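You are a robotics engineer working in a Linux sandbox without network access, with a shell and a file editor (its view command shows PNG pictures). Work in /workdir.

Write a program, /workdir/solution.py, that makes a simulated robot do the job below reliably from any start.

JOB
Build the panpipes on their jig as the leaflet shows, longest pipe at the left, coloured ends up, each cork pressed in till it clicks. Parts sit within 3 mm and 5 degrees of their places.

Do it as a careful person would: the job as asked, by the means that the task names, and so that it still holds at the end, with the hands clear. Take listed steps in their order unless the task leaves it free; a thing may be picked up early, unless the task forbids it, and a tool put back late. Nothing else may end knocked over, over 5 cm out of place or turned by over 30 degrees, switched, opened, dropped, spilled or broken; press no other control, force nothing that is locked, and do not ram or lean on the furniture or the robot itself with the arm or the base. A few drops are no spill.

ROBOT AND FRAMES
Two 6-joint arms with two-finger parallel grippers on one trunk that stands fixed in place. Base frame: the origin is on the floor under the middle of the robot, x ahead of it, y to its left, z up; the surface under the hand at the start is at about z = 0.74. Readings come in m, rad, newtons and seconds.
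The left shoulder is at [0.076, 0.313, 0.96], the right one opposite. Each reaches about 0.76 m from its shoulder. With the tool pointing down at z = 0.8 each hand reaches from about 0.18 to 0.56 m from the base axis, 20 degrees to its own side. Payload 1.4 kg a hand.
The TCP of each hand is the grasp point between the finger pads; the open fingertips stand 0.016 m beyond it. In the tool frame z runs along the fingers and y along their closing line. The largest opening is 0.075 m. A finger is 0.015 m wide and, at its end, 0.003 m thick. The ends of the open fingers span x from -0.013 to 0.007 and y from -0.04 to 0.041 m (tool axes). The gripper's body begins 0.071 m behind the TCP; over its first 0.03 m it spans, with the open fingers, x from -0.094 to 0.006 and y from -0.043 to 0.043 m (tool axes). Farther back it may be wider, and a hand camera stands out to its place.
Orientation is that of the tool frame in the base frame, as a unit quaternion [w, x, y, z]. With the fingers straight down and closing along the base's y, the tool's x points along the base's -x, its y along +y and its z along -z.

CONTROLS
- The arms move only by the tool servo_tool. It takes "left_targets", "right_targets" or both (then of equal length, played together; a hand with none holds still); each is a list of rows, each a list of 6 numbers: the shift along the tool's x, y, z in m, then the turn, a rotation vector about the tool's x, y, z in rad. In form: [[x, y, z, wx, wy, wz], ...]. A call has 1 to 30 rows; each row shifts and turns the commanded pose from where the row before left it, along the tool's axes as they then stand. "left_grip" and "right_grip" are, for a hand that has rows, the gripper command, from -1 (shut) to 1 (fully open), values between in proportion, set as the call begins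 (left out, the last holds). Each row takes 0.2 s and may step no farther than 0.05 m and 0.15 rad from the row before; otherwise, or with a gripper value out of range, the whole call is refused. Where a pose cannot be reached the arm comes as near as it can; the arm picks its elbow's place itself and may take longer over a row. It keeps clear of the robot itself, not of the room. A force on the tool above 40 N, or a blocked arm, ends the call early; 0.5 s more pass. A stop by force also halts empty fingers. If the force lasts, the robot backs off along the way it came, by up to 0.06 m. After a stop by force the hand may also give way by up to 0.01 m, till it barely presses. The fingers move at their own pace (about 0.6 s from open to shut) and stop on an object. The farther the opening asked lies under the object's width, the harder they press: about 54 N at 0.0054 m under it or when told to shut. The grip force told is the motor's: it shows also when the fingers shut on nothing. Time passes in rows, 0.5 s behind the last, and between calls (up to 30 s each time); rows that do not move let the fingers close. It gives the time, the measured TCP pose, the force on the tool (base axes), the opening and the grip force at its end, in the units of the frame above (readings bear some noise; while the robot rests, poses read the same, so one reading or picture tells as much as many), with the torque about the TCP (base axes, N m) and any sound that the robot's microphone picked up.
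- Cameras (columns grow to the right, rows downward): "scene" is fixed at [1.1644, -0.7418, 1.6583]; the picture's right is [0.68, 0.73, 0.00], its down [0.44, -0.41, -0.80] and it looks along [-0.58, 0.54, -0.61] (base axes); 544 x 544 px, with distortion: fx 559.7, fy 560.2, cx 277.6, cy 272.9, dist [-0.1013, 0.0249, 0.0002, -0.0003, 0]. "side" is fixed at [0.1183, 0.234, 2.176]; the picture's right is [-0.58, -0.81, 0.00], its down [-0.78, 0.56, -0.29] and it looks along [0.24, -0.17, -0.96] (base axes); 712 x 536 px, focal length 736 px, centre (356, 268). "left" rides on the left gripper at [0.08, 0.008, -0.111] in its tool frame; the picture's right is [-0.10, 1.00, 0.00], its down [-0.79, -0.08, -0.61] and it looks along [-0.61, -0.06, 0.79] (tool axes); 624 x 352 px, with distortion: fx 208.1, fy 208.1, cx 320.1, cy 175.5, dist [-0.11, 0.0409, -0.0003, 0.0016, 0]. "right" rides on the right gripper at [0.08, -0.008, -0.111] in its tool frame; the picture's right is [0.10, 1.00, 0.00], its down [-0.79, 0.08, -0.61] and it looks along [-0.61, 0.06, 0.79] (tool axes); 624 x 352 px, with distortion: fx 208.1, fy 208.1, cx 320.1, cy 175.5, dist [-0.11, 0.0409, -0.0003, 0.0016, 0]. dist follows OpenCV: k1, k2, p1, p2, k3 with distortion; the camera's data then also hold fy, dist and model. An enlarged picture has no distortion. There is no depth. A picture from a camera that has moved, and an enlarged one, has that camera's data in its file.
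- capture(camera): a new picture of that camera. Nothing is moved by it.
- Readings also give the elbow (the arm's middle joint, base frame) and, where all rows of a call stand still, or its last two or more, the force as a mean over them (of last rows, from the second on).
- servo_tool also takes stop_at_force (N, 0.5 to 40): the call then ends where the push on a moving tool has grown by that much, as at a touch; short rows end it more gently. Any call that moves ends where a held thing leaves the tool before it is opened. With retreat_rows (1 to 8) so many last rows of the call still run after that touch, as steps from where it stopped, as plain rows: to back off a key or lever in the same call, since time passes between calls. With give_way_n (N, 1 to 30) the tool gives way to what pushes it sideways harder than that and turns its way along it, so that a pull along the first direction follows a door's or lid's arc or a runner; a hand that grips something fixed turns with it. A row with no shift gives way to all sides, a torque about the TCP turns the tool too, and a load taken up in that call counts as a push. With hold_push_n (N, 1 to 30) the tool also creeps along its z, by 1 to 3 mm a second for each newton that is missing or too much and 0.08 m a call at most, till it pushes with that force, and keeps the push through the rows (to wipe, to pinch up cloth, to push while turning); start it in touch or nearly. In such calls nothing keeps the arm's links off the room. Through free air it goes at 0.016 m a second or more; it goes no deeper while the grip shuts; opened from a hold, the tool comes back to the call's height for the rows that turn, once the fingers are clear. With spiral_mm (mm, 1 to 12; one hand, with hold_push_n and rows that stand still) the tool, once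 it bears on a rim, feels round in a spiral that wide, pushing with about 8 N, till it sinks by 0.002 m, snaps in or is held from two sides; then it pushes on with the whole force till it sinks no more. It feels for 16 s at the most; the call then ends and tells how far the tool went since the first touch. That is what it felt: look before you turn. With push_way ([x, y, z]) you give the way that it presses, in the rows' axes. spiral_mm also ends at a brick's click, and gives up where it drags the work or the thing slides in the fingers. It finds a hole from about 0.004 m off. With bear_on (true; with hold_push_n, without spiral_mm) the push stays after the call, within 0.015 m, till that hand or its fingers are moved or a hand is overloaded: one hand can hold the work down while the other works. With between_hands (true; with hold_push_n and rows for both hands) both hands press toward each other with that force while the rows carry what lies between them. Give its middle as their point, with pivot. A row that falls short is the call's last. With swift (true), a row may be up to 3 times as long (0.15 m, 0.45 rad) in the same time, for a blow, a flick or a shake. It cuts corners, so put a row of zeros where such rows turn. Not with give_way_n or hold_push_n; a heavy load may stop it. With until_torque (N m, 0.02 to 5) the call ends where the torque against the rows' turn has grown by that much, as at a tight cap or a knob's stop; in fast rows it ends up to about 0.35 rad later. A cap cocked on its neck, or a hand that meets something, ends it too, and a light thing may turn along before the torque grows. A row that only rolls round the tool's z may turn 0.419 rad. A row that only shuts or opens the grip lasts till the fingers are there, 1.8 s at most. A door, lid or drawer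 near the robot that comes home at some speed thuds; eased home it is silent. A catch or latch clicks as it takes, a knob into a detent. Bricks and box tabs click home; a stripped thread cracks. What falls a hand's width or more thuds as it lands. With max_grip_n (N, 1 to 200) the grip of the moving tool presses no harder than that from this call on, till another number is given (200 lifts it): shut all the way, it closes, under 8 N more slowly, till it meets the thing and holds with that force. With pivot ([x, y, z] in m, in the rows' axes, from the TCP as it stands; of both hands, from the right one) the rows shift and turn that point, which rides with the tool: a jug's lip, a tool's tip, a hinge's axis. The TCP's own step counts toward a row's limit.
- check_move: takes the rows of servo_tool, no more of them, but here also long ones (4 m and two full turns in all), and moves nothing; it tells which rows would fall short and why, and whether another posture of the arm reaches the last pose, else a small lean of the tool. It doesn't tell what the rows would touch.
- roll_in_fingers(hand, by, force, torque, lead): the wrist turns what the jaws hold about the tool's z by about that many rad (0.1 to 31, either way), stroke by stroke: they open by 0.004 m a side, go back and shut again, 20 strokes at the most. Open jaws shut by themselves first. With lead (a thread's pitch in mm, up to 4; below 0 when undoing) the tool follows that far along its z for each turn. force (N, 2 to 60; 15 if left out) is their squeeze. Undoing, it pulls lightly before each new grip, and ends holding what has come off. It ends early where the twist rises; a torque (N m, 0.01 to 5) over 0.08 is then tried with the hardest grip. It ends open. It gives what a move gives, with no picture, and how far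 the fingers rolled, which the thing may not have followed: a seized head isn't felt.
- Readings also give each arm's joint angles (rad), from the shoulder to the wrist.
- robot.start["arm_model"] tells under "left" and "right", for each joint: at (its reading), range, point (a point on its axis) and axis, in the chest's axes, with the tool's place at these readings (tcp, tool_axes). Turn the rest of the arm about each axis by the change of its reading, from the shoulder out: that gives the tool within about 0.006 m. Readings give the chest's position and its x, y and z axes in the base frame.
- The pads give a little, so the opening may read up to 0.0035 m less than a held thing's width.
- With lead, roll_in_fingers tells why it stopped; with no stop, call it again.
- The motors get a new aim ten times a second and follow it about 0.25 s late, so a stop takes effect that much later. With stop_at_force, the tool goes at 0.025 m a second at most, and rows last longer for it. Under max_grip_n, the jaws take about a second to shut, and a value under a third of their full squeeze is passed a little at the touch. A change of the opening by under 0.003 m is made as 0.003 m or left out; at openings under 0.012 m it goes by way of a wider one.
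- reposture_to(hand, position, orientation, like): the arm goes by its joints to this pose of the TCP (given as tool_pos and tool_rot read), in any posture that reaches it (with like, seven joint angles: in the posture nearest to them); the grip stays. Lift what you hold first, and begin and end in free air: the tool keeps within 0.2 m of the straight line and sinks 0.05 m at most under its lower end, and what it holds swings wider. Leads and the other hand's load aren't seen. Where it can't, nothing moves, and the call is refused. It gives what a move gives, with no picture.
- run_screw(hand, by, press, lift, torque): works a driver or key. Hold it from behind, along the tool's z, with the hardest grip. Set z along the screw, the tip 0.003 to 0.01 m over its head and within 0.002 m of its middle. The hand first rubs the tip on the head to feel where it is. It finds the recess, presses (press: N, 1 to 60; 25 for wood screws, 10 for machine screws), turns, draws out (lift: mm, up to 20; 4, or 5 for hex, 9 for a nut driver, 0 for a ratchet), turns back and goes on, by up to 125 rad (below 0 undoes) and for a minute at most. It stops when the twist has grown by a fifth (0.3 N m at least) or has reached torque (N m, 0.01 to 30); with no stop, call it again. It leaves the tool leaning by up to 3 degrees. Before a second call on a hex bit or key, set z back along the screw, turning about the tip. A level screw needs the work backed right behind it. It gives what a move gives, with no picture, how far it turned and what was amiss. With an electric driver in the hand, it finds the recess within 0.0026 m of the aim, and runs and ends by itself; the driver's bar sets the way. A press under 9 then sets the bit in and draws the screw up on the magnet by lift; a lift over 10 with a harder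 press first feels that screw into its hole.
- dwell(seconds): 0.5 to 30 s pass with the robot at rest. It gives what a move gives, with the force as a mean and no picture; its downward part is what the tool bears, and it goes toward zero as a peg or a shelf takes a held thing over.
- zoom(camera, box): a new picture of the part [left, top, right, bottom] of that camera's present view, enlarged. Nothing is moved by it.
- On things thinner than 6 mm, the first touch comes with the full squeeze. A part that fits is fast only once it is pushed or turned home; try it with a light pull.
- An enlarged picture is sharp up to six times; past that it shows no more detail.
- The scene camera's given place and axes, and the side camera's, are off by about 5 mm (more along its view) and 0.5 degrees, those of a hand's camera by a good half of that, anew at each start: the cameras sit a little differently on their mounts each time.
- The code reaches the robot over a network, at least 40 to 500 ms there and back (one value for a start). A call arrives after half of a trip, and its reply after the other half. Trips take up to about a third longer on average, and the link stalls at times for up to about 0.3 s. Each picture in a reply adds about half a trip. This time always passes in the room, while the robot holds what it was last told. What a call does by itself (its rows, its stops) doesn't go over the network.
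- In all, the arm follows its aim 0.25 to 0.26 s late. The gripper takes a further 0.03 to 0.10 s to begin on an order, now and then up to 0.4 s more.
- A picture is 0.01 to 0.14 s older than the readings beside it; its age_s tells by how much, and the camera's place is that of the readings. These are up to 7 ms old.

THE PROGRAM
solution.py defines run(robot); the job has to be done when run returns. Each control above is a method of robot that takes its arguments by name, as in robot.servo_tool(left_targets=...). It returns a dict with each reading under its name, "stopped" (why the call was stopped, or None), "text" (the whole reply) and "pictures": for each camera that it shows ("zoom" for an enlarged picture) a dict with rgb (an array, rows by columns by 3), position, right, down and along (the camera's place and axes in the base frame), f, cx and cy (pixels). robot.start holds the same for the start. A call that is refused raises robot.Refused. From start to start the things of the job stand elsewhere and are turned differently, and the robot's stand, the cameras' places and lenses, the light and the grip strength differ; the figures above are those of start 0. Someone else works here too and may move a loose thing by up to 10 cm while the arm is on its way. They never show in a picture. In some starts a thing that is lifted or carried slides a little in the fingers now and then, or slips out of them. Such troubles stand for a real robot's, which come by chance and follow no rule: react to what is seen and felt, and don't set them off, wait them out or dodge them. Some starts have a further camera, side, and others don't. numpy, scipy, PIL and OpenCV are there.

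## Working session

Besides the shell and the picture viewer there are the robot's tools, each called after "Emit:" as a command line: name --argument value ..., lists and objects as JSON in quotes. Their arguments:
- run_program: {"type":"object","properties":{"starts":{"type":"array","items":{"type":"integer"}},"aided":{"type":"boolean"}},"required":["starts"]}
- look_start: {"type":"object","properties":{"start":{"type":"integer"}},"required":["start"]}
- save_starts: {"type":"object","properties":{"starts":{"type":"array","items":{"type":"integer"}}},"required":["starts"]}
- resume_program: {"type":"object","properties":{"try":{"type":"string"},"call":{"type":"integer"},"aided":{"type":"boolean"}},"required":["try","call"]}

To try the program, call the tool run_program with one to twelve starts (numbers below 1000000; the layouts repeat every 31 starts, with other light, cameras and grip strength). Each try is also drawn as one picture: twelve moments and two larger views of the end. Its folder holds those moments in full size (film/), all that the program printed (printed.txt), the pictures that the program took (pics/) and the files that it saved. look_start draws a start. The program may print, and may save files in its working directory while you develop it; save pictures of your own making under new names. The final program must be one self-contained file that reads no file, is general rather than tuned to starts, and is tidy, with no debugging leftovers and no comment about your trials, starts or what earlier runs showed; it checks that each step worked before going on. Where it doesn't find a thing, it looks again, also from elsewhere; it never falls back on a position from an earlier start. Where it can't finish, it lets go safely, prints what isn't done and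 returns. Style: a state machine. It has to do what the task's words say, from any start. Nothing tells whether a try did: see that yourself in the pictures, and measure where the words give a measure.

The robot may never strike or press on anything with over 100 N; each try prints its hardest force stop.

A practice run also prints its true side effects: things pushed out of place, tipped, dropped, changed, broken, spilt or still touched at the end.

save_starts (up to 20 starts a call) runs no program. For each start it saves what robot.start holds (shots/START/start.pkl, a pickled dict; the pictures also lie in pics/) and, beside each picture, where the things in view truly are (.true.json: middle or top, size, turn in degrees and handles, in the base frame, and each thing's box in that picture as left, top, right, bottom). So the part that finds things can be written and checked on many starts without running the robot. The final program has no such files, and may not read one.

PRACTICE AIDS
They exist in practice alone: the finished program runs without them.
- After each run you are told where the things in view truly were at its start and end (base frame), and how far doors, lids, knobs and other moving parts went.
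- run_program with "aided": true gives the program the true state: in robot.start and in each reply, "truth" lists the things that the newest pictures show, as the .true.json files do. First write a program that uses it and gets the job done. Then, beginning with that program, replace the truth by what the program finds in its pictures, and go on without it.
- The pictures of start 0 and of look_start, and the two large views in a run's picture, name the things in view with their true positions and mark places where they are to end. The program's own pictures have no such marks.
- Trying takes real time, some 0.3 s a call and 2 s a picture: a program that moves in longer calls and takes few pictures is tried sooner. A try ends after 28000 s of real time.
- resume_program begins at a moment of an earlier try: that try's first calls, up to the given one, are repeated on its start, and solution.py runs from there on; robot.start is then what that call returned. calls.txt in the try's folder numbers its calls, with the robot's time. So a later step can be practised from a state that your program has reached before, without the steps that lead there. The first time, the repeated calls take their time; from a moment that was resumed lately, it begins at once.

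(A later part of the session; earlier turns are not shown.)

Emit:
run_program --starts '[1,2,3,4,5,6,7,8,9,10,11,12]'

```text
start 1: the program ran to its end; ended at 16 s after 11 calls; force stops 0; side effects: none; picture: runs/018_start1/film.png
truly, at the start (base frame, m): plain band middle [0.288, -0.011, 0.748], turned 68.0 degrees; strap band middle [0.596, 0.03, 0.748], turned 92.0 degrees; cane pipe middle [0.544, 0.25, 0.838], turned -87.0 degrees; cane pipe middle [0.547, 0.198, 0.829], turned -87.0 degrees; cane pipe middle [0.542, 0.302, 0.821], turned -87.0 degrees; cane pipe middle [0.49, 0.299, 0.81], turned -87.0 degrees; cane pipe middle [0.495, 0.195, 0.804], turned -87.0 degrees; cane pipe middle [0.44, 0.244, 0.797], turned -87.0 degrees; cane pipe middle [0.443, 0.192, 0.792], turned -87.0 degrees; cane pipe middle [0.438, 0.296, 0.788], turned -87.0 degrees; tuning cork middle [0.395, -0.163, 0.749], turned 5.0 degrees; tuning cork middle [0.394, -0.245, 0.749], turned -131.0 degrees; tuning cork middle [0.417, -0.336, 0.749], turned -88.0 degrees; tuning cork middle [0.501, -0.168, 0.749], turned 37.0 degrees; tuning cork middle [0.48, -0.343, 0.749], turned 33.0 degrees; tuning cork middle [0.608, -0.181, 0.749], turned -128.0 degrees
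truly, at the end (base frame, m): plain band middle [0.288, -0.011, 0.748], turned 68.0 degrees; strap band middle [0.596, 0.03, 0.748], turned 92.0 degrees; cane pipe middle [0.544, 0.25, 0.838], turned -87.0 degrees; cane pipe middle [0.547, 0.198, 0.829], turned -87.0 degrees; cane pipe middle [0.542, 0.302, 0.821], turned -87.0 degrees; cane pipe middle [0.49, 0.299, 0.81], turned -87.0 degrees; cane pipe middle [0.495, 0.195, 0.804], turned -87.0 degrees; cane pipe middle [0.44, 0.244, 0.797], turned -87.0 degrees; cane pipe middle [0.443, 0.192, 0.792], turned -87.0 degrees; cane pipe middle [0.438, 0.296, 0.788], turned -87.0 degrees; tuning cork middle [0.395, -0.163, 0.749], turned 5.0 degrees; tuning cork middle [0.394, -0.245, 0.749], turned -131.0 degrees; tuning cork middle [0.417, -0.336, 0.749], turned -88.0 degrees; tuning cork middle [0.501, -0.168, 0.749], turned 37.0 degrees; tuning cork middle [0.48, -0.343, 0.749], turned 33.0 degrees; tuning cork middle [0.608, -0.181, 0.749], turned -128.0 degrees
calls 11 real 33s cpu 12s open 18 clicked 0

start 2: the program ran to its end; ended at 18 s after 11 calls; force stops 0; side effects: none; picture: runs/018_start2/film.png
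truly, at the start (base frame, m): plain band middle [0.321, 0.148, 0.748], turned -54.0 degrees; strap band middle [0.665, 0.126, 0.748], turned 101.0 degrees; cane pipe middle [0.597, 0.275, 0.838], turned -90.0 degrees; cane pipe middle [0.597, 0.223, 0.829], turned -90.0 degrees; cane pipe middle [0.597, 0.327, 0.821], turned -90.0 degrees; cane pipe middle [0.545, 0.327, 0.81], turned -90.0 degrees; cane pipe middle [0.545, 0.223, 0.804], turned -90.0 degrees; cane pipe middle [0.493, 0.275, 0.797], turned -90.0 degrees; cane pipe middle [0.493, 0.223, 0.792], turned -90.0 degrees; cane pipe middle [0.493, 0.327, 0.788], turned -90.0 degrees; tuning cork middle [0.462, -0.159, 0.749], turned 91.0 degrees; tuning cork middle [0.396, -0.185, 0.749], turned -17.0 degrees; tuning cork middle [0.469, -0.293, 0.749], turned 102.0 degrees; tuning cork middle [0.55, -0.158, 0.76], turned -95.0 degrees; tuning cork middle [0.542, -0.251, 0.76], turned -95.0 degrees; tuning cork middle [0.636, -0.143, 0.749], turned -18.0 degrees
truly, at the end (base frame, m): plain band middle [0.321, 0.148, 0.748], turned -54.0 degrees; strap band middle [0.665, 0.126, 0.748], turned 101.0 degrees; cane pipe middle [0.597, 0.275, 0.838], turned -90.0 degrees; cane pipe middle [0.597, 0.223, 0.829], turned -90.0 degrees; cane pipe middle [0.597, 0.327, 0.821], turned -90.0 degrees; cane pipe middle [0.545, 0.327, 0.81], turned -90.0 degrees; cane pipe middle [0.545, 0.223, 0.804], turned -90.0 degrees; cane pipe middle [0.493, 0.275, 0.797], turned -90.0 degrees; cane pipe middle [0.493, 0.223, 0.792], turned -90.0 degrees; cane pipe middle [0.493, 0.327, 0.788], turned -90.0 degrees; tuning cork middle [0.462, -0.159, 0.749], turned 91.0 degrees; tuning cork middle [0.396, -0.185, 0.749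], turned -17.0 degrees; tuning cork middle [0.469, -0.293, 0.749], turned 102.0 degrees; tuning cork middle [0.55, -0.158, 0.76], turned -95.0 degrees; tuning cork middle [0.542, -0.251, 0.76], turned -95.0 degrees; tuning cork middle [0.636, -0.143, 0.749], turned -18.0 degrees
calls 11 real 32s cpu 11s open 18 clicked 0

start 3: the program ran to its end; ended at 18 s after 11 calls; force stops 0; side effects: none; picture: runs/018_start3/film.png
truly, at the start (base frame, m): plain band middle [0.349, 0.237, 0.748], turned -89.0 degrees; strap band middle [0.588, 0.104, 0.748], turned 51.0 degrees; cane pipe middle [0.582, 0.301, 0.838], turned -114.0 degrees; cane pipe middle [0.561, 0.254, 0.829], turned -114.0 degrees; cane pipe middle [0.604, 0.349, 0.821], turned -114.0 degrees; cane pipe middle [0.557, 0.37, 0.81], turned -114.0 degrees; cane pipe middle [0.514, 0.276, 0.804], turned -114.0 degrees; cane pipe middle [0.488, 0.344, 0.797], turned -114.0 degrees; cane pipe middle [0.466, 0.297, 0.792], turned -114.0 degrees; cane pipe middle [0.509, 0.392, 0.788], turned -114.0 degrees; tuning cork middle [0.423, -0.06, 0.749], turned 176.0 degrees; tuning cork middle [0.453, -0.168, 0.76], turned -87.0 degrees; tuning cork middle [0.456, -0.215, 0.76], turned -87.0 degrees; tuning cork middle [0.5, -0.066, 0.749], turned -44.0 degrees; tuning cork middle [0.492, -0.265, 0.749], turned -44.0 degrees; tuning cork middle [0.572, -0.095, 0.749], turned 24.0 degrees
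truly, at the end (base frame, m): plain band middle [0.349, 0.237, 0.748], turned -89.0 degrees; strap band middle [0.588, 0.104, 0.748], turned 51.0 degrees; cane pipe middle [0.582, 0.301, 0.838], turned -114.0 degrees; cane pipe middle [0.561, 0.254, 0.829], turned -114.0 degrees; cane pipe middle [0.604, 0.349, 0.821], turned -114.0 degrees; cane pipe middle [0.557, 0.37, 0.81], turned -114.0 degrees; cane pipe middle [0.514, 0.276, 0.804], turned -114.0 degrees; cane pipe middle [0.488, 0.344, 0.797], turned -114.0 degrees; cane pipe middle [0.466, 0.297, 0.792], turned -114.0 degrees; cane pipe middle [0.509, 0.392, 0.788], turned -114.0 degrees; tuning cork middle [0.423, -0.06, 0.749], turned 176.0 degrees; tuning cork middle [0.453, -0.168, 0.76], turned -87.0 degrees; tuning cork middle [0.456, -0.215, 0.76], turned -87.0 degrees; tuning cork middle [0.5, -0.066, 0.749], turned -44.0 degrees; tuning cork middle [0.492, -0.265, 0.749], turned -44.0 degrees; tuning cork middle [0.572, -0.095, 0.749], turned 24.0 degrees
calls 11 real 39s cpu 12s open 18 clicked 0

start 4: the program ran to its end; ended at 17 s after 11 calls; force stops 0; side effects: none; picture: runs/018_start4/film.png
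truly, at the start (base frame, m): plain band middle [0.572, 0.041, 0.748], turned 132.0 degrees; strap band middle [0.348, 0.001, 0.748], turned 73.0 degrees; cane pipe middle [0.556, 0.279, 0.838], turned -83.0 degrees; cane pipe middle [0.562, 0.227, 0.829], turned -83.0 degrees; cane pipe middle [0.55, 0.331, 0.821], turned -83.0 degrees; cane pipe middle [0.498, 0.325, 0.81], turned -83.0 degrees; cane pipe middle [0.511, 0.221, 0.804], turned -83.0 degrees; cane pipe middle [0.453, 0.267, 0.797], turned -83.0 degrees; cane pipe middle [0.459, 0.215, 0.792], turned -83.0 degrees; cane pipe middle [0.447, 0.318, 0.788], turned -83.0 degrees; tuning cork middle [0.451, -0.177, 0.749], turned 147.0 degrees; tuning cork middle [0.364, -0.263, 0.749], turned 85.0 degrees; tuning cork middle [0.388, -0.309, 0.749], turned -67.0 degrees; tuning cork middle [0.49, -0.213, 0.76], turned -90.0 degrees; tuning cork middle [0.512, -0.356, 0.749], turned -91.0 degrees; tuning cork middle [0.542, -0.174, 0.749], turned 3.0 degrees
truly, at the end (base frame, m): plain band middle [0.572, 0.041, 0.748], turned 132.0 degrees; strap band middle [0.348, 0.001, 0.748], turned 73.0 degrees; cane pipe middle [0.556, 0.279, 0.838], turned -83.0 degrees; cane pipe middle [0.562, 0.227, 0.829], turned -83.0 degrees; cane pipe middle [0.55, 0.331, 0.821], turned -83.0 degrees; cane pipe middle [0.498, 0.325, 0.81], turned -83.0 degrees; cane pipe middle [0.511, 0.221, 0.804], turned -83.0 degrees; cane pipe middle [0.453, 0.267, 0.797], turned -83.0 degrees; cane pipe middle [0.459, 0.215, 0.792], turned -83.0 degrees; cane pipe middle [0.447, 0.318, 0.788], turned -83.0 degrees; tuning cork middle [0.451, -0.177, 0.749], turned 147.0 degrees; tuning cork middle [0.364, -0.263, 0.749],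 turned 85.0 degrees; tuning cork middle [0.388, -0.309, 0.749], turned -67.0 degrees; tuning cork middle [0.49, -0.213, 0.76], turned -90.0 degrees; tuning cork middle [0.512, -0.356, 0.749], turned -91.0 degrees; tuning cork middle [0.542, -0.174, 0.749], turned 3.0 degrees
calls 11 real 40s cpu 13s open 18 clicked 0

start 5: the program ran to its end; ended at 34 s after 16 calls; force stops 0; side effects: none; picture: runs/018_start5/film.png
truly, at the start (base frame, m): plain band middle [0.603, 0.327, 0.748], turned 51.0 degrees; strap band middle [0.674, -0.026, 0.748], turned -82.0 degrees; cane pipe middle [0.457, 0.286, 0.838], turned -56.0 degrees; cane pipe middle [0.486, 0.243, 0.829], turned -56.0 degrees; cane pipe middle [0.428, 0.329, 0.821], turned -56.0 degrees; cane pipe middle [0.385, 0.299, 0.81], turned -56.0 degrees; cane pipe middle [0.443, 0.213, 0.804], turned -56.0 degrees; cane pipe middle [0.371, 0.227, 0.797], turned -56.0 degrees; cane pipe middle [0.401, 0.184, 0.792], turned -56.0 degrees; cane pipe middle [0.342, 0.27, 0.788], turned -56.0 degrees; tuning cork middle [0.391, -0.196, 0.749], turned -43.0 degrees; tuning cork middle [0.429, -0.268, 0.76], turned -78.0 degrees; tuning cork middle [0.439, -0.314, 0.76], turned -78.0 degrees; tuning cork middle [0.475, -0.111, 0.749], turned -91.0 degrees; tuning cork middle [0.484, -0.304, 0.76], turned -78.0 degrees; tuning cork middle [0.53, -0.093, 0.749], turned -62.0 degrees
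truly, at the end (base frame, m): plain band middle [0.603, 0.327, 0.748], turned 51.0 degrees; strap band middle [0.674, -0.026, 0.748], turned -82.0 degrees; cane pipe middle [0.457, 0.286, 0.838], turned -56.0 degrees; cane pipe middle [0.486, 0.243, 0.829], turned -56.0 degrees; cane pipe middle [0.428, 0.329, 0.821], turned -56.0 degrees; cane pipe middle [0.385, 0.299, 0.81], turned -56.0 degrees; cane pipe middle [0.443, 0.213, 0.804], turned -56.0 degrees; cane pipe middle [0.371, 0.227, 0.797], turned -56.0 degrees; cane pipe middle [0.401, 0.184, 0.792], turned -56.0 degrees; cane pipe middle [0.342, 0.27, 0.788], turned -56.0 degrees; tuning cork middle [0.391, -0.196, 0.749], turned -43.0 degrees; tuning cork middle [0.429, -0.268, 0.76], turned -78.0 degrees; tuning cork middle [0.439, -0.314, 0.76], turned -78.0 degrees; tuning cork middle [0.475, -0.111, 0.749], turned -91.0 degrees; tuning cork middle [0.484, -0.304, 0.76], turned -78.0 degrees; tuning cork middle [0.53, -0.093, 0.749], turned -62.0 degrees
calls 16 real 53s cpu 13s open 18 clicked 0

start 6: the program ran to its end; ended at 16 s after 11 calls; force stops 0; side effects: none; picture: runs/018_start6/film.png
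truly, at the start (base frame, m): plain band middle [0.307, 0.287, 0.748], turned 56.0 degrees; strap band middle [0.568, 0.13, 0.748], turned 88.0 degrees; cane pipe middle [0.544, 0.387, 0.838], turned -86.0 degrees; cane pipe middle [0.548, 0.335, 0.829], turned -86.0 degrees; cane pipe middle [0.541, 0.439, 0.821], turned -86.0 degrees; cane pipe middle [0.489, 0.436, 0.81], turned -86.0 degrees; cane pipe middle [0.496, 0.332, 0.804], turned -86.0 degrees; cane pipe middle [0.44, 0.38, 0.797], turned -86.0 degrees; cane pipe middle [0.444, 0.328, 0.792], turned -86.0 degrees; cane pipe middle [0.437, 0.432, 0.788], turned -86.0 degrees; tuning cork middle [0.409, -0.057, 0.749], turned 107.0 degrees; tuning cork middle [0.415, -0.126, 0.749], turned -133.0 degrees; tuning cork middle [0.442, -0.237, 0.749], turned 57.0 degrees; tuning cork middle [0.494, -0.056, 0.76], turned -87.0 degrees; tuning cork middle [0.516, -0.19, 0.749], turned -90.0 degrees; tuning cork middle [0.598, -0.083, 0.749], turned 15.0 degrees
truly, at the end (base frame, m): plain band middle [0.307, 0.287, 0.748], turned 56.0 degrees; strap band middle [0.568, 0.13, 0.748], turned 88.0 degrees; cane pipe middle [0.544, 0.387, 0.838], turned -86.0 degrees; cane pipe middle [0.548, 0.335, 0.829], turned -86.0 degrees; cane pipe middle [0.541, 0.439, 0.821], turned -86.0 degrees; cane pipe middle [0.489, 0.436, 0.81], turned -86.0 degrees; cane pipe middle [0.496, 0.332, 0.804], turned -86.0 degrees; cane pipe middle [0.44, 0.38, 0.797], turned -86.0 degrees; cane pipe middle [0.444, 0.328, 0.792], turned -86.0 degrees; cane pipe middle [0.437, 0.432, 0.788], turned -86.0 degrees; tuning cork middle [0.409, -0.057, 0.749], turned 107.0 degrees; tuning cork middle [0.415, -0.126, 0.749], turned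 -133.0 degrees; tuning cork middle [0.442, -0.237, 0.749], turned 57.0 degrees; tuning cork middle [0.494, -0.056, 0.76], turned -87.0 degrees; tuning cork middle [0.516, -0.19, 0.749], turned -90.0 degrees; tuning cork middle [0.598, -0.083, 0.749], turned 15.0 degrees
calls 11 real 33s cpu 11s open 18 clicked 0

start 7: the program ran to its end; ended at 18 s after 11 calls; force stops 0; side effects: none; picture: runs/018_start7/film.png
truly, at the start (base frame, m): plain band middle [0.669, -0.01, 0.748], turned -56.0 degrees; strap band middle [0.682, 0.206, 0.748], turned 118.0 degrees; cane pipe middle [0.508, 0.274, 0.838], turned -98.0 degrees; cane pipe middle [0.501, 0.222, 0.829], turned -98.0 degrees; cane pipe middle [0.515, 0.325, 0.821], turned -98.0 degrees; cane pipe middle [0.464, 0.332, 0.81], turned -98.0 degrees; cane pipe middle [0.449, 0.229, 0.804], turned -98.0 degrees; cane pipe middle [0.405, 0.288, 0.797], turned -98.0 degrees; cane pipe middle [0.398, 0.236, 0.792], turned -98.0 degrees; cane pipe middle [0.412, 0.339, 0.788], turned -98.0 degrees; tuning cork middle [0.446, -0.146, 0.749], turned -139.0 degrees; tuning cork middle [0.438, -0.202, 0.749], turned 160.0 degrees; tuning cork middle [0.493, -0.257, 0.76], turned -90.0 degrees; tuning cork middle [0.559, -0.06, 0.749], turned 116.0 degrees; tuning cork middle [0.54, -0.257, 0.76], turned -90.0 degrees; tuning cork middle [0.639, -0.187, 0.749], turned -92.0 degrees
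truly, at the end (base frame, m): plain band middle [0.669, -0.01, 0.748], turned -56.0 degrees; strap band middle [0.682, 0.206, 0.748], turned 118.0 degrees; cane pipe middle [0.508, 0.274, 0.838], turned -98.0 degrees; cane pipe middle [0.501, 0.222, 0.829], turned -98.0 degrees; cane pipe middle [0.515, 0.325, 0.821], turned -98.0 degrees; cane pipe middle [0.464, 0.332, 0.81], turned -98.0 degrees; cane pipe middle [0.449, 0.229, 0.804], turned -98.0 degrees; cane pipe middle [0.405, 0.288, 0.797], turned -98.0 degrees; cane pipe middle [0.398, 0.236, 0.792], turned -98.0 degrees; cane pipe middle [0.412, 0.339, 0.788], turned -98.0 degrees; tuning cork middle [0.446, -0.146, 0.749], turned -139.0 degrees; tuning cork middle [0.438, -0.202, 0.749], turned 160.0 degrees; tuning cork middle [0.493, -0.257, 0.76], turned -90.0 degrees; tuning cork middle [0.559, -0.06, 0.749], turned 116.0 degrees; tuning cork middle [0.54, -0.257, 0.76], turned -90.0 degrees; tuning cork middle [0.639, -0.187, 0.749], turned -92.0 degrees
calls 11 real 30s cpu 10s open 18 clicked 0

start 8: the program ran to its end; ended at 17 s after 11 calls; force stops 0; side effects: none; picture: runs/018_start8/film.png
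truly, at the start (base frame, m): plain band middle [0.675, 0.405, 0.748], turned -100.0 degrees; strap band middle [0.597, 0.186, 0.748], turned 95.0 degrees; cane pipe middle [0.494, 0.45, 0.838], turned -77.0 degrees; cane pipe middle [0.505, 0.399, 0.829], turned -77.0 degrees; cane pipe middle [0.482, 0.5, 0.821], turned -77.0 degrees; cane pipe middle [0.432, 0.489, 0.81], turned -77.0 degrees; cane pipe middle [0.455, 0.387, 0.804], turned -77.0 degrees; cane pipe middle [0.393, 0.427, 0.797], turned -77.0 degrees; cane pipe middle [0.404, 0.376, 0.792], turned -77.0 degrees; cane pipe middle [0.381, 0.477, 0.788], turned -77.0 degrees; tuning cork middle [0.354, -0.041, 0.749], turned 114.0 degrees; tuning cork middle [0.359, -0.097, 0.749], turned -91.0 degrees; tuning cork middle [0.36, -0.157, 0.749], turned -4.0 degrees; tuning cork middle [0.502, 0.011, 0.76], turned -71.0 degrees; tuning cork middle [0.512, -0.179, 0.749], turned -162.0 degrees; tuning cork middle [0.533, 0.053, 0.749], turned 134.0 degrees
truly, at the end (base frame, m): plain band middle [0.675, 0.405, 0.748], turned -100.0 degrees; strap band middle [0.597, 0.186, 0.748], turned 95.0 degrees; cane pipe middle [0.494, 0.45, 0.838], turned -77.0 degrees; cane pipe middle [0.505, 0.399, 0.829], turned -77.0 degrees; cane pipe middle [0.482, 0.5, 0.821], turned -77.0 degrees; cane pipe middle [0.432, 0.489, 0.81], turned -77.0 degrees; cane pipe middle [0.455, 0.387, 0.804], turned -77.0 degrees; cane pipe middle [0.393, 0.427, 0.797], turned -77.0 degrees; cane pipe middle [0.404, 0.376, 0.792], turned -77.0 degrees; cane pipe middle [0.381, 0.477, 0.788], turned -77.0 degrees; tuning cork middle [0.354, -0.041, 0.749], turned 114.0 degrees; tuning cork middle [0.359, -0.097, 0.749],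 turned -91.0 degrees; tuning cork middle [0.36, -0.157, 0.749], turned -4.0 degrees; tuning cork middle [0.502, 0.011, 0.76], turned -71.0 degrees; tuning cork middle [0.512, -0.179, 0.749], turned -162.0 degrees; tuning cork middle [0.533, 0.053, 0.749], turned 134.0 degrees
calls 11 real 37s cpu 11s open 18 clicked 0

start 9: the program ran to its end; ended at 18 s after 11 calls; force stops 0; side effects: none; picture: runs/018_start9/film.png
truly, at the start (base frame, m): plain band middle [0.352, 0.215, 0.748], turned 42.0 degrees; strap band middle [0.597, 0.253, 0.748], turned -94.0 degrees; cane pipe middle [0.521, 0.442, 0.838], turned -91.0 degrees; cane pipe middle [0.52, 0.39, 0.829], turned -91.0 degrees; cane pipe middle [0.522, 0.494, 0.821], turned -91.0 degrees; cane pipe middle [0.47, 0.495, 0.81], turned -91.0 degrees; cane pipe middle [0.468, 0.391, 0.804], turned -91.0 degrees; cane pipe middle [0.417, 0.444, 0.797], turned -91.0 degrees; cane pipe middle [0.416, 0.392, 0.792], turned -91.0 degrees; cane pipe middle [0.418, 0.496, 0.788], turned -91.0 degrees; tuning cork middle [0.464, 0.019, 0.749], turned -164.0 degrees; tuning cork middle [0.461, -0.03, 0.749], turned 55.0 degrees; tuning cork middle [0.403, -0.112, 0.749], turned -150.0 degrees; tuning cork middle [0.515, 0.046, 0.755], turned 0.0 degrees; tuning cork middle [0.512, -0.14, 0.749], turned -90.0 degrees; tuning cork middle [0.574, 0.069, 0.749], turned -83.0 degrees
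truly, at the end (base frame, m): plain band middle [0.352, 0.215, 0.748], turned 42.0 degrees; strap band middle [0.597, 0.253, 0.748], turned -94.0 degrees; cane pipe middle [0.521, 0.442, 0.838], turned -91.0 degrees; cane pipe middle [0.52, 0.39, 0.829], turned -91.0 degrees; cane pipe middle [0.522, 0.494, 0.821], turned -91.0 degrees; cane pipe middle [0.47, 0.495, 0.81], turned -91.0 degrees; cane pipe middle [0.468, 0.391, 0.804], turned -91.0 degrees; cane pipe middle [0.417, 0.444, 0.797], turned -91.0 degrees; cane pipe middle [0.416, 0.392, 0.792], turned -91.0 degrees; cane pipe middle [0.418, 0.496, 0.788], turned -91.0 degrees; tuning cork middle [0.464, 0.019, 0.749], turned -164.0 degrees; tuning cork middle [0.461, -0.03, 0.749], turned 55.0 degrees; tuning cork middle [0.403, -0.112, 0.749], turned -150.0 degrees; tuning cork middle [0.515, 0.046, 0.755], turned 0.0 degrees; tuning cork middle [0.512, -0.14, 0.749], turned -90.0 degrees; tuning cork middle [0.574, 0.069, 0.749], turned -83.0 degrees
calls 11 real 44s cpu 12s open 18 clicked 0

start 10: the program ran to its end; ended at 18 s after 11 calls; force stops 0; side effects: none; picture: runs/018_start10/film.png
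truly, at the start (base frame, m): plain band middle [0.526, 0.05, 0.748], turned 90.0 degrees; strap band middle [0.6, 0.095, 0.748], turned -100.0 degrees; cane pipe middle [0.459, 0.28, 0.838], turned -91.0 degrees; cane pipe middle [0.458, 0.228, 0.829], turned -91.0 degrees; cane pipe middle [0.459, 0.332, 0.821], turned -91.0 degrees; cane pipe middle [0.407, 0.332, 0.81], turned -91.0 degrees; cane pipe middle [0.406, 0.228, 0.804], turned -91.0 degrees; cane pipe middle [0.355, 0.281, 0.797], turned -91.0 degrees; cane pipe middle [0.354, 0.229, 0.792], turned -91.0 degrees; cane pipe middle [0.355, 0.333, 0.788], turned -91.0 degrees; tuning cork middle [0.409, -0.18, 0.749], turned -166.0 degrees; tuning cork middle [0.443, -0.21, 0.76], turned -90.0 degrees; tuning cork middle [0.433, -0.307, 0.749], turned 180.0 degrees; tuning cork middle [0.488, -0.129, 0.749], turned -143.0 degrees; tuning cork middle [0.493, -0.34, 0.749], turned -100.0 degrees; tuning cork middle [0.537, -0.163, 0.76], turned -90.0 degrees
truly, at the end (base frame, m): plain band middle [0.526, 0.05, 0.748], turned 90.0 degrees; strap band middle [0.6, 0.095, 0.748], turned -100.0 degrees; cane pipe middle [0.459, 0.28, 0.838], turned -91.0 degrees; cane pipe middle [0.458, 0.228, 0.829], turned -91.0 degrees; cane pipe middle [0.459, 0.332, 0.821], turned -91.0 degrees; cane pipe middle [0.407, 0.332, 0.81], turned -91.0 degrees; cane pipe middle [0.406, 0.228, 0.804], turned -91.0 degrees; cane pipe middle [0.355, 0.281, 0.797], turned -91.0 degrees; cane pipe middle [0.354, 0.229, 0.792], turned -91.0 degrees; cane pipe middle [0.355, 0.333, 0.788], turned -91.0 degrees; tuning cork middle [0.409, -0.18, 0.749], turned -166.0 degrees; tuning cork middle [0.443, -0.21, 0.76], turned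 -90.0 degrees; tuning cork middle [0.433, -0.307, 0.749], turned 180.0 degrees; tuning cork middle [0.488, -0.129, 0.749], turned -143.0 degrees; tuning cork middle [0.493, -0.34, 0.749], turned -100.0 degrees; tuning cork middle [0.537, -0.163, 0.76], turned -90.0 degrees
calls 11 real 44s cpu 12s open 18 clicked 0

start 11: the program ran to its end; ended at 18 s after 11 calls; force stops 0; side effects: none; picture: runs/018_start11/film.png
truly, at the start (base frame, m): plain band middle [0.322, 0.171, 0.748], turned 53.0 degrees; strap band middle [0.597, 0.156, 0.748], turned -110.0 degrees; cane pipe middle [0.496, 0.419, 0.838], turned -69.0 degrees; cane pipe middle [0.514, 0.371, 0.829], turned -69.0 degrees; cane pipe middle [0.477, 0.468, 0.821], turned -69.0 degrees; cane pipe middle [0.428, 0.449, 0.81], turned -69.0 degrees; cane pipe middle [0.466, 0.352, 0.804], turned -69.0 degrees; cane pipe middle [0.399, 0.381, 0.797], turned -69.0 degrees; cane pipe middle [0.417, 0.333, 0.792], turned -69.0 degrees; cane pipe middle [0.38, 0.43, 0.788], turned -69.0 degrees; tuning cork middle [0.402, 0.002, 0.749], turned 99.0 degrees; tuning cork middle [0.37, -0.083, 0.749], turned 152.0 degrees; tuning cork middle [0.399, -0.178, 0.749], turned -66.0 degrees; tuning cork middle [0.514, -0.032, 0.749], turned -140.0 degrees; tuning cork middle [0.49, -0.157, 0.76], turned -90.0 degrees; tuning cork middle [0.567, 0.001, 0.749], turned -164.0 degrees
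truly, at the end (base frame, m): plain band middle [0.322, 0.171, 0.748], turned 53.0 degrees; strap band middle [0.597, 0.156, 0.748], turned -110.0 degrees; cane pipe middle [0.496, 0.419, 0.838], turned -69.0 degrees; cane pipe middle [0.514, 0.371, 0.829], turned -69.0 degrees; cane pipe middle [0.477, 0.468, 0.821], turned -69.0 degrees; cane pipe middle [0.428, 0.449, 0.81], turned -69.0 degrees; cane pipe middle [0.466, 0.352, 0.804], turned -69.0 degrees; cane pipe middle [0.399, 0.381, 0.797], turned -69.0 degrees; cane pipe middle [0.417, 0.333, 0.792], turned -69.0 degrees; cane pipe middle [0.38, 0.43, 0.788], turned -69.0 degrees; tuning cork middle [0.402, 0.002, 0.749], turned 99.0 degrees; tuning cork middle [0.37, -0.083, 0.749], turned 152.0 degrees; tuning cork middle [0.399, -0.178, 0.749], turned -66.0 degrees; tuning cork middle [0.514, -0.032, 0.749], turned -140.0 degrees; tuning cork middle [0.49, -0.157, 0.76], turned -90.0 degrees; tuning cork middle [0.567, 0.001, 0.749], turned -164.0 degrees
calls 11 real 39s cpu 13s open 18 clicked 0

start 12: the program ran to its end; ended at 18 s after 11 calls; force stops 0; side effects: none; picture: runs/018_start12/film.png
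truly, at the start (base frame, m): plain band middle [0.555, 0.062, 0.748], turned -89.0 degrees; strap band middle [0.611, 0.076, 0.748], turned 87.0 degrees; cane pipe middle [0.596, 0.329, 0.838], turned -77.0 degrees; cane pipe middle [0.608, 0.279, 0.829], turned -77.0 degrees; cane pipe middle [0.585, 0.38, 0.821], turned -77.0 degrees; cane pipe middle [0.534, 0.369, 0.81], turned -77.0 degrees; cane pipe middle [0.557, 0.267, 0.804], turned -77.0 degrees; cane pipe middle [0.495, 0.307, 0.797], turned -77.0 degrees; cane pipe middle [0.506, 0.256, 0.792], turned -77.0 degrees; cane pipe middle [0.484, 0.358, 0.788], turned -77.0 degrees; tuning cork middle [0.404, -0.124, 0.749], turned -142.0 degrees; tuning cork middle [0.367, -0.164, 0.749], turned -15.0 degrees; tuning cork middle [0.437, -0.262, 0.749], turned -120.0 degrees; tuning cork middle [0.496, -0.079, 0.749], turned -135.0 degrees; tuning cork middle [0.49, -0.207, 0.76], turned -90.0 degrees; tuning cork middle [0.562, -0.068, 0.749], turned 51.0 degrees
truly, at the end (base frame, m): plain band middle [0.555, 0.062, 0.748], turned -89.0 degrees; strap band middle [0.611, 0.076, 0.748], turned 87.0 degrees; cane pipe middle [0.596, 0.329, 0.838], turned -77.0 degrees; cane pipe middle [0.608, 0.279, 0.829], turned -77.0 degrees; cane pipe middle [0.585, 0.38, 0.821], turned -77.0 degrees; cane pipe middle [0.534, 0.369, 0.81], turned -77.0 degrees; cane pipe middle [0.557, 0.267, 0.804], turned -77.0 degrees; cane pipe middle [0.495, 0.307, 0.797], turned -77.0 degrees; cane pipe middle [0.506, 0.256, 0.792], turned -77.0 degrees; cane pipe middle [0.484, 0.358, 0.788], turned -77.0 degrees; tuning cork middle [0.404, -0.124, 0.749], turned -142.0 degrees; tuning cork middle [0.367, -0.164, 0.749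], turned -15.0 degrees; tuning cork middle [0.437, -0.262, 0.749], turned -120.0 degrees; tuning cork middle [0.496, -0.079, 0.749], turned -135.0 degrees; tuning cork middle [0.49, -0.207, 0.76], turned -90.0 degrees; tuning cork middle [0.562, -0.068, 0.749], turned 51.0 degrees
calls 11 real 40s cpu 12s open 18 clicked 0
```

```bash
cd /workdir; for d in runs/018_*; do echo $d $(grep -E "find|BAD" $d/log.txt | sed -E 's/ +#([0-9]+) (find )?([a-z]+)[a-z ]* ([0-9.]+)\/([0-9]+) (BAD)?.*/\3:\4\6/' | tr '\n' ' '); done
```

```text
runs/018_start1 jig:0.87 pipe:0.87 plain:0.73 strap:0.67 cork:0.91 leaflet:0.73 cork:0.94 cork:0.92 cork:0.91 cork:0.87 cork:0.85 cork:0.85 cork:0.77 cork:0.73
runs/018_start10 jig:0.92 pipe:0.88 plain:0.63 strap:0.67 cork:0.86 leaflet:0.74 leaflet:0.50BAD cork:0.91 cork:0.86 cork:0.90 cork:0.86 cork:0.85 cork:0.84
runs/018_start11 jig:0.95 pipe:0.87 plain:0.73 strap:0.68 cork:0.92 leaflet:0.34BAD leaflet:0.56 cork:0.97 cork:0.90 cork:0.90 cork:0.89 cork:0.89 cork:0.83 cork:0.83
runs/018_start12 jig:0.95 pipe:0.88 plain:0.64 strap:0.71 cork:0.83 leaflet:0.34BAD leaflet:0.60 cork:0.91 cork:0.86 cork:0.89 cork:0.81 cork:0.82 cork:0.68
runs/018_start2 jig:0.94 pipe:0.90 plain:0.95 strap:0.67 cork:0.78 leaflet:0.41BAD leaflet:0.99 cork:0.93 cork:0.90 cork:0.91 cork:0.90 cork:0.87
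runs/018_start3 jig:0.94 pipe:0.88 plain:0.77 strap:0.70 cork:0.85 leaflet:0.79 cork:0.98 cork:0.94 cork:0.92 cork:0.83 cork:0.83
runs/018_start4 jig:0.83 pipe:0.85 plain:0.83 strap:0.75 cork:0.88 leaflet:0.67 leaflet:0.47BAD cork:0.35BAD cork:0.95 cork:0.94 cork:0.92 cork:0.90 cork:0.89 cork:0.82 cork:0.89
runs/018_start5 jig:0.95 pipe:0.90 plain:0.62 strap:0.73 cork:0.75 leaflet:0.65 leaflet:0.39BAD cork:0.88 cork:0.85 cork:0.51BAD cork:0.50BAD cork:0.71 cork:0.96BAD
runs/018_start6 jig:0.91 pipe:0.83 plain:0.79 strap:0.65 cork:0.85 plain:0.38BAD leaflet:0.63 leaflet:0.26BAD cork:0.88 cork:0.88 cork:0.86 cork:0.79 cork:0.78 cork:0.66
runs/018_start7 jig:0.94 pipe:0.91 plain:0.74 strap:0.67 cork:0.76 leaflet:0.57 leaflet:0.50BAD cork:0.86 cork:0.85 cork:0.83 cork:0.62
runs/018_start8 jig:0.90 pipe:0.82 plain:0.58 strap:0.64 cork:0.87 leaflet:0.72 cork:0.91 cork:0.80 cork:0.96 cork:0.69 cork:0.64 cork:0.81
runs/018_start9 jig:0.92 pipe:0.87 plain:0.85 strap:0.68 cork:0.89 plain:0.36BAD leaflet:0.67 cork:0.89 cork:0.84 cork:0.82 cork:0.82 cork:0.80 cork:0.75 cork:0.66
```

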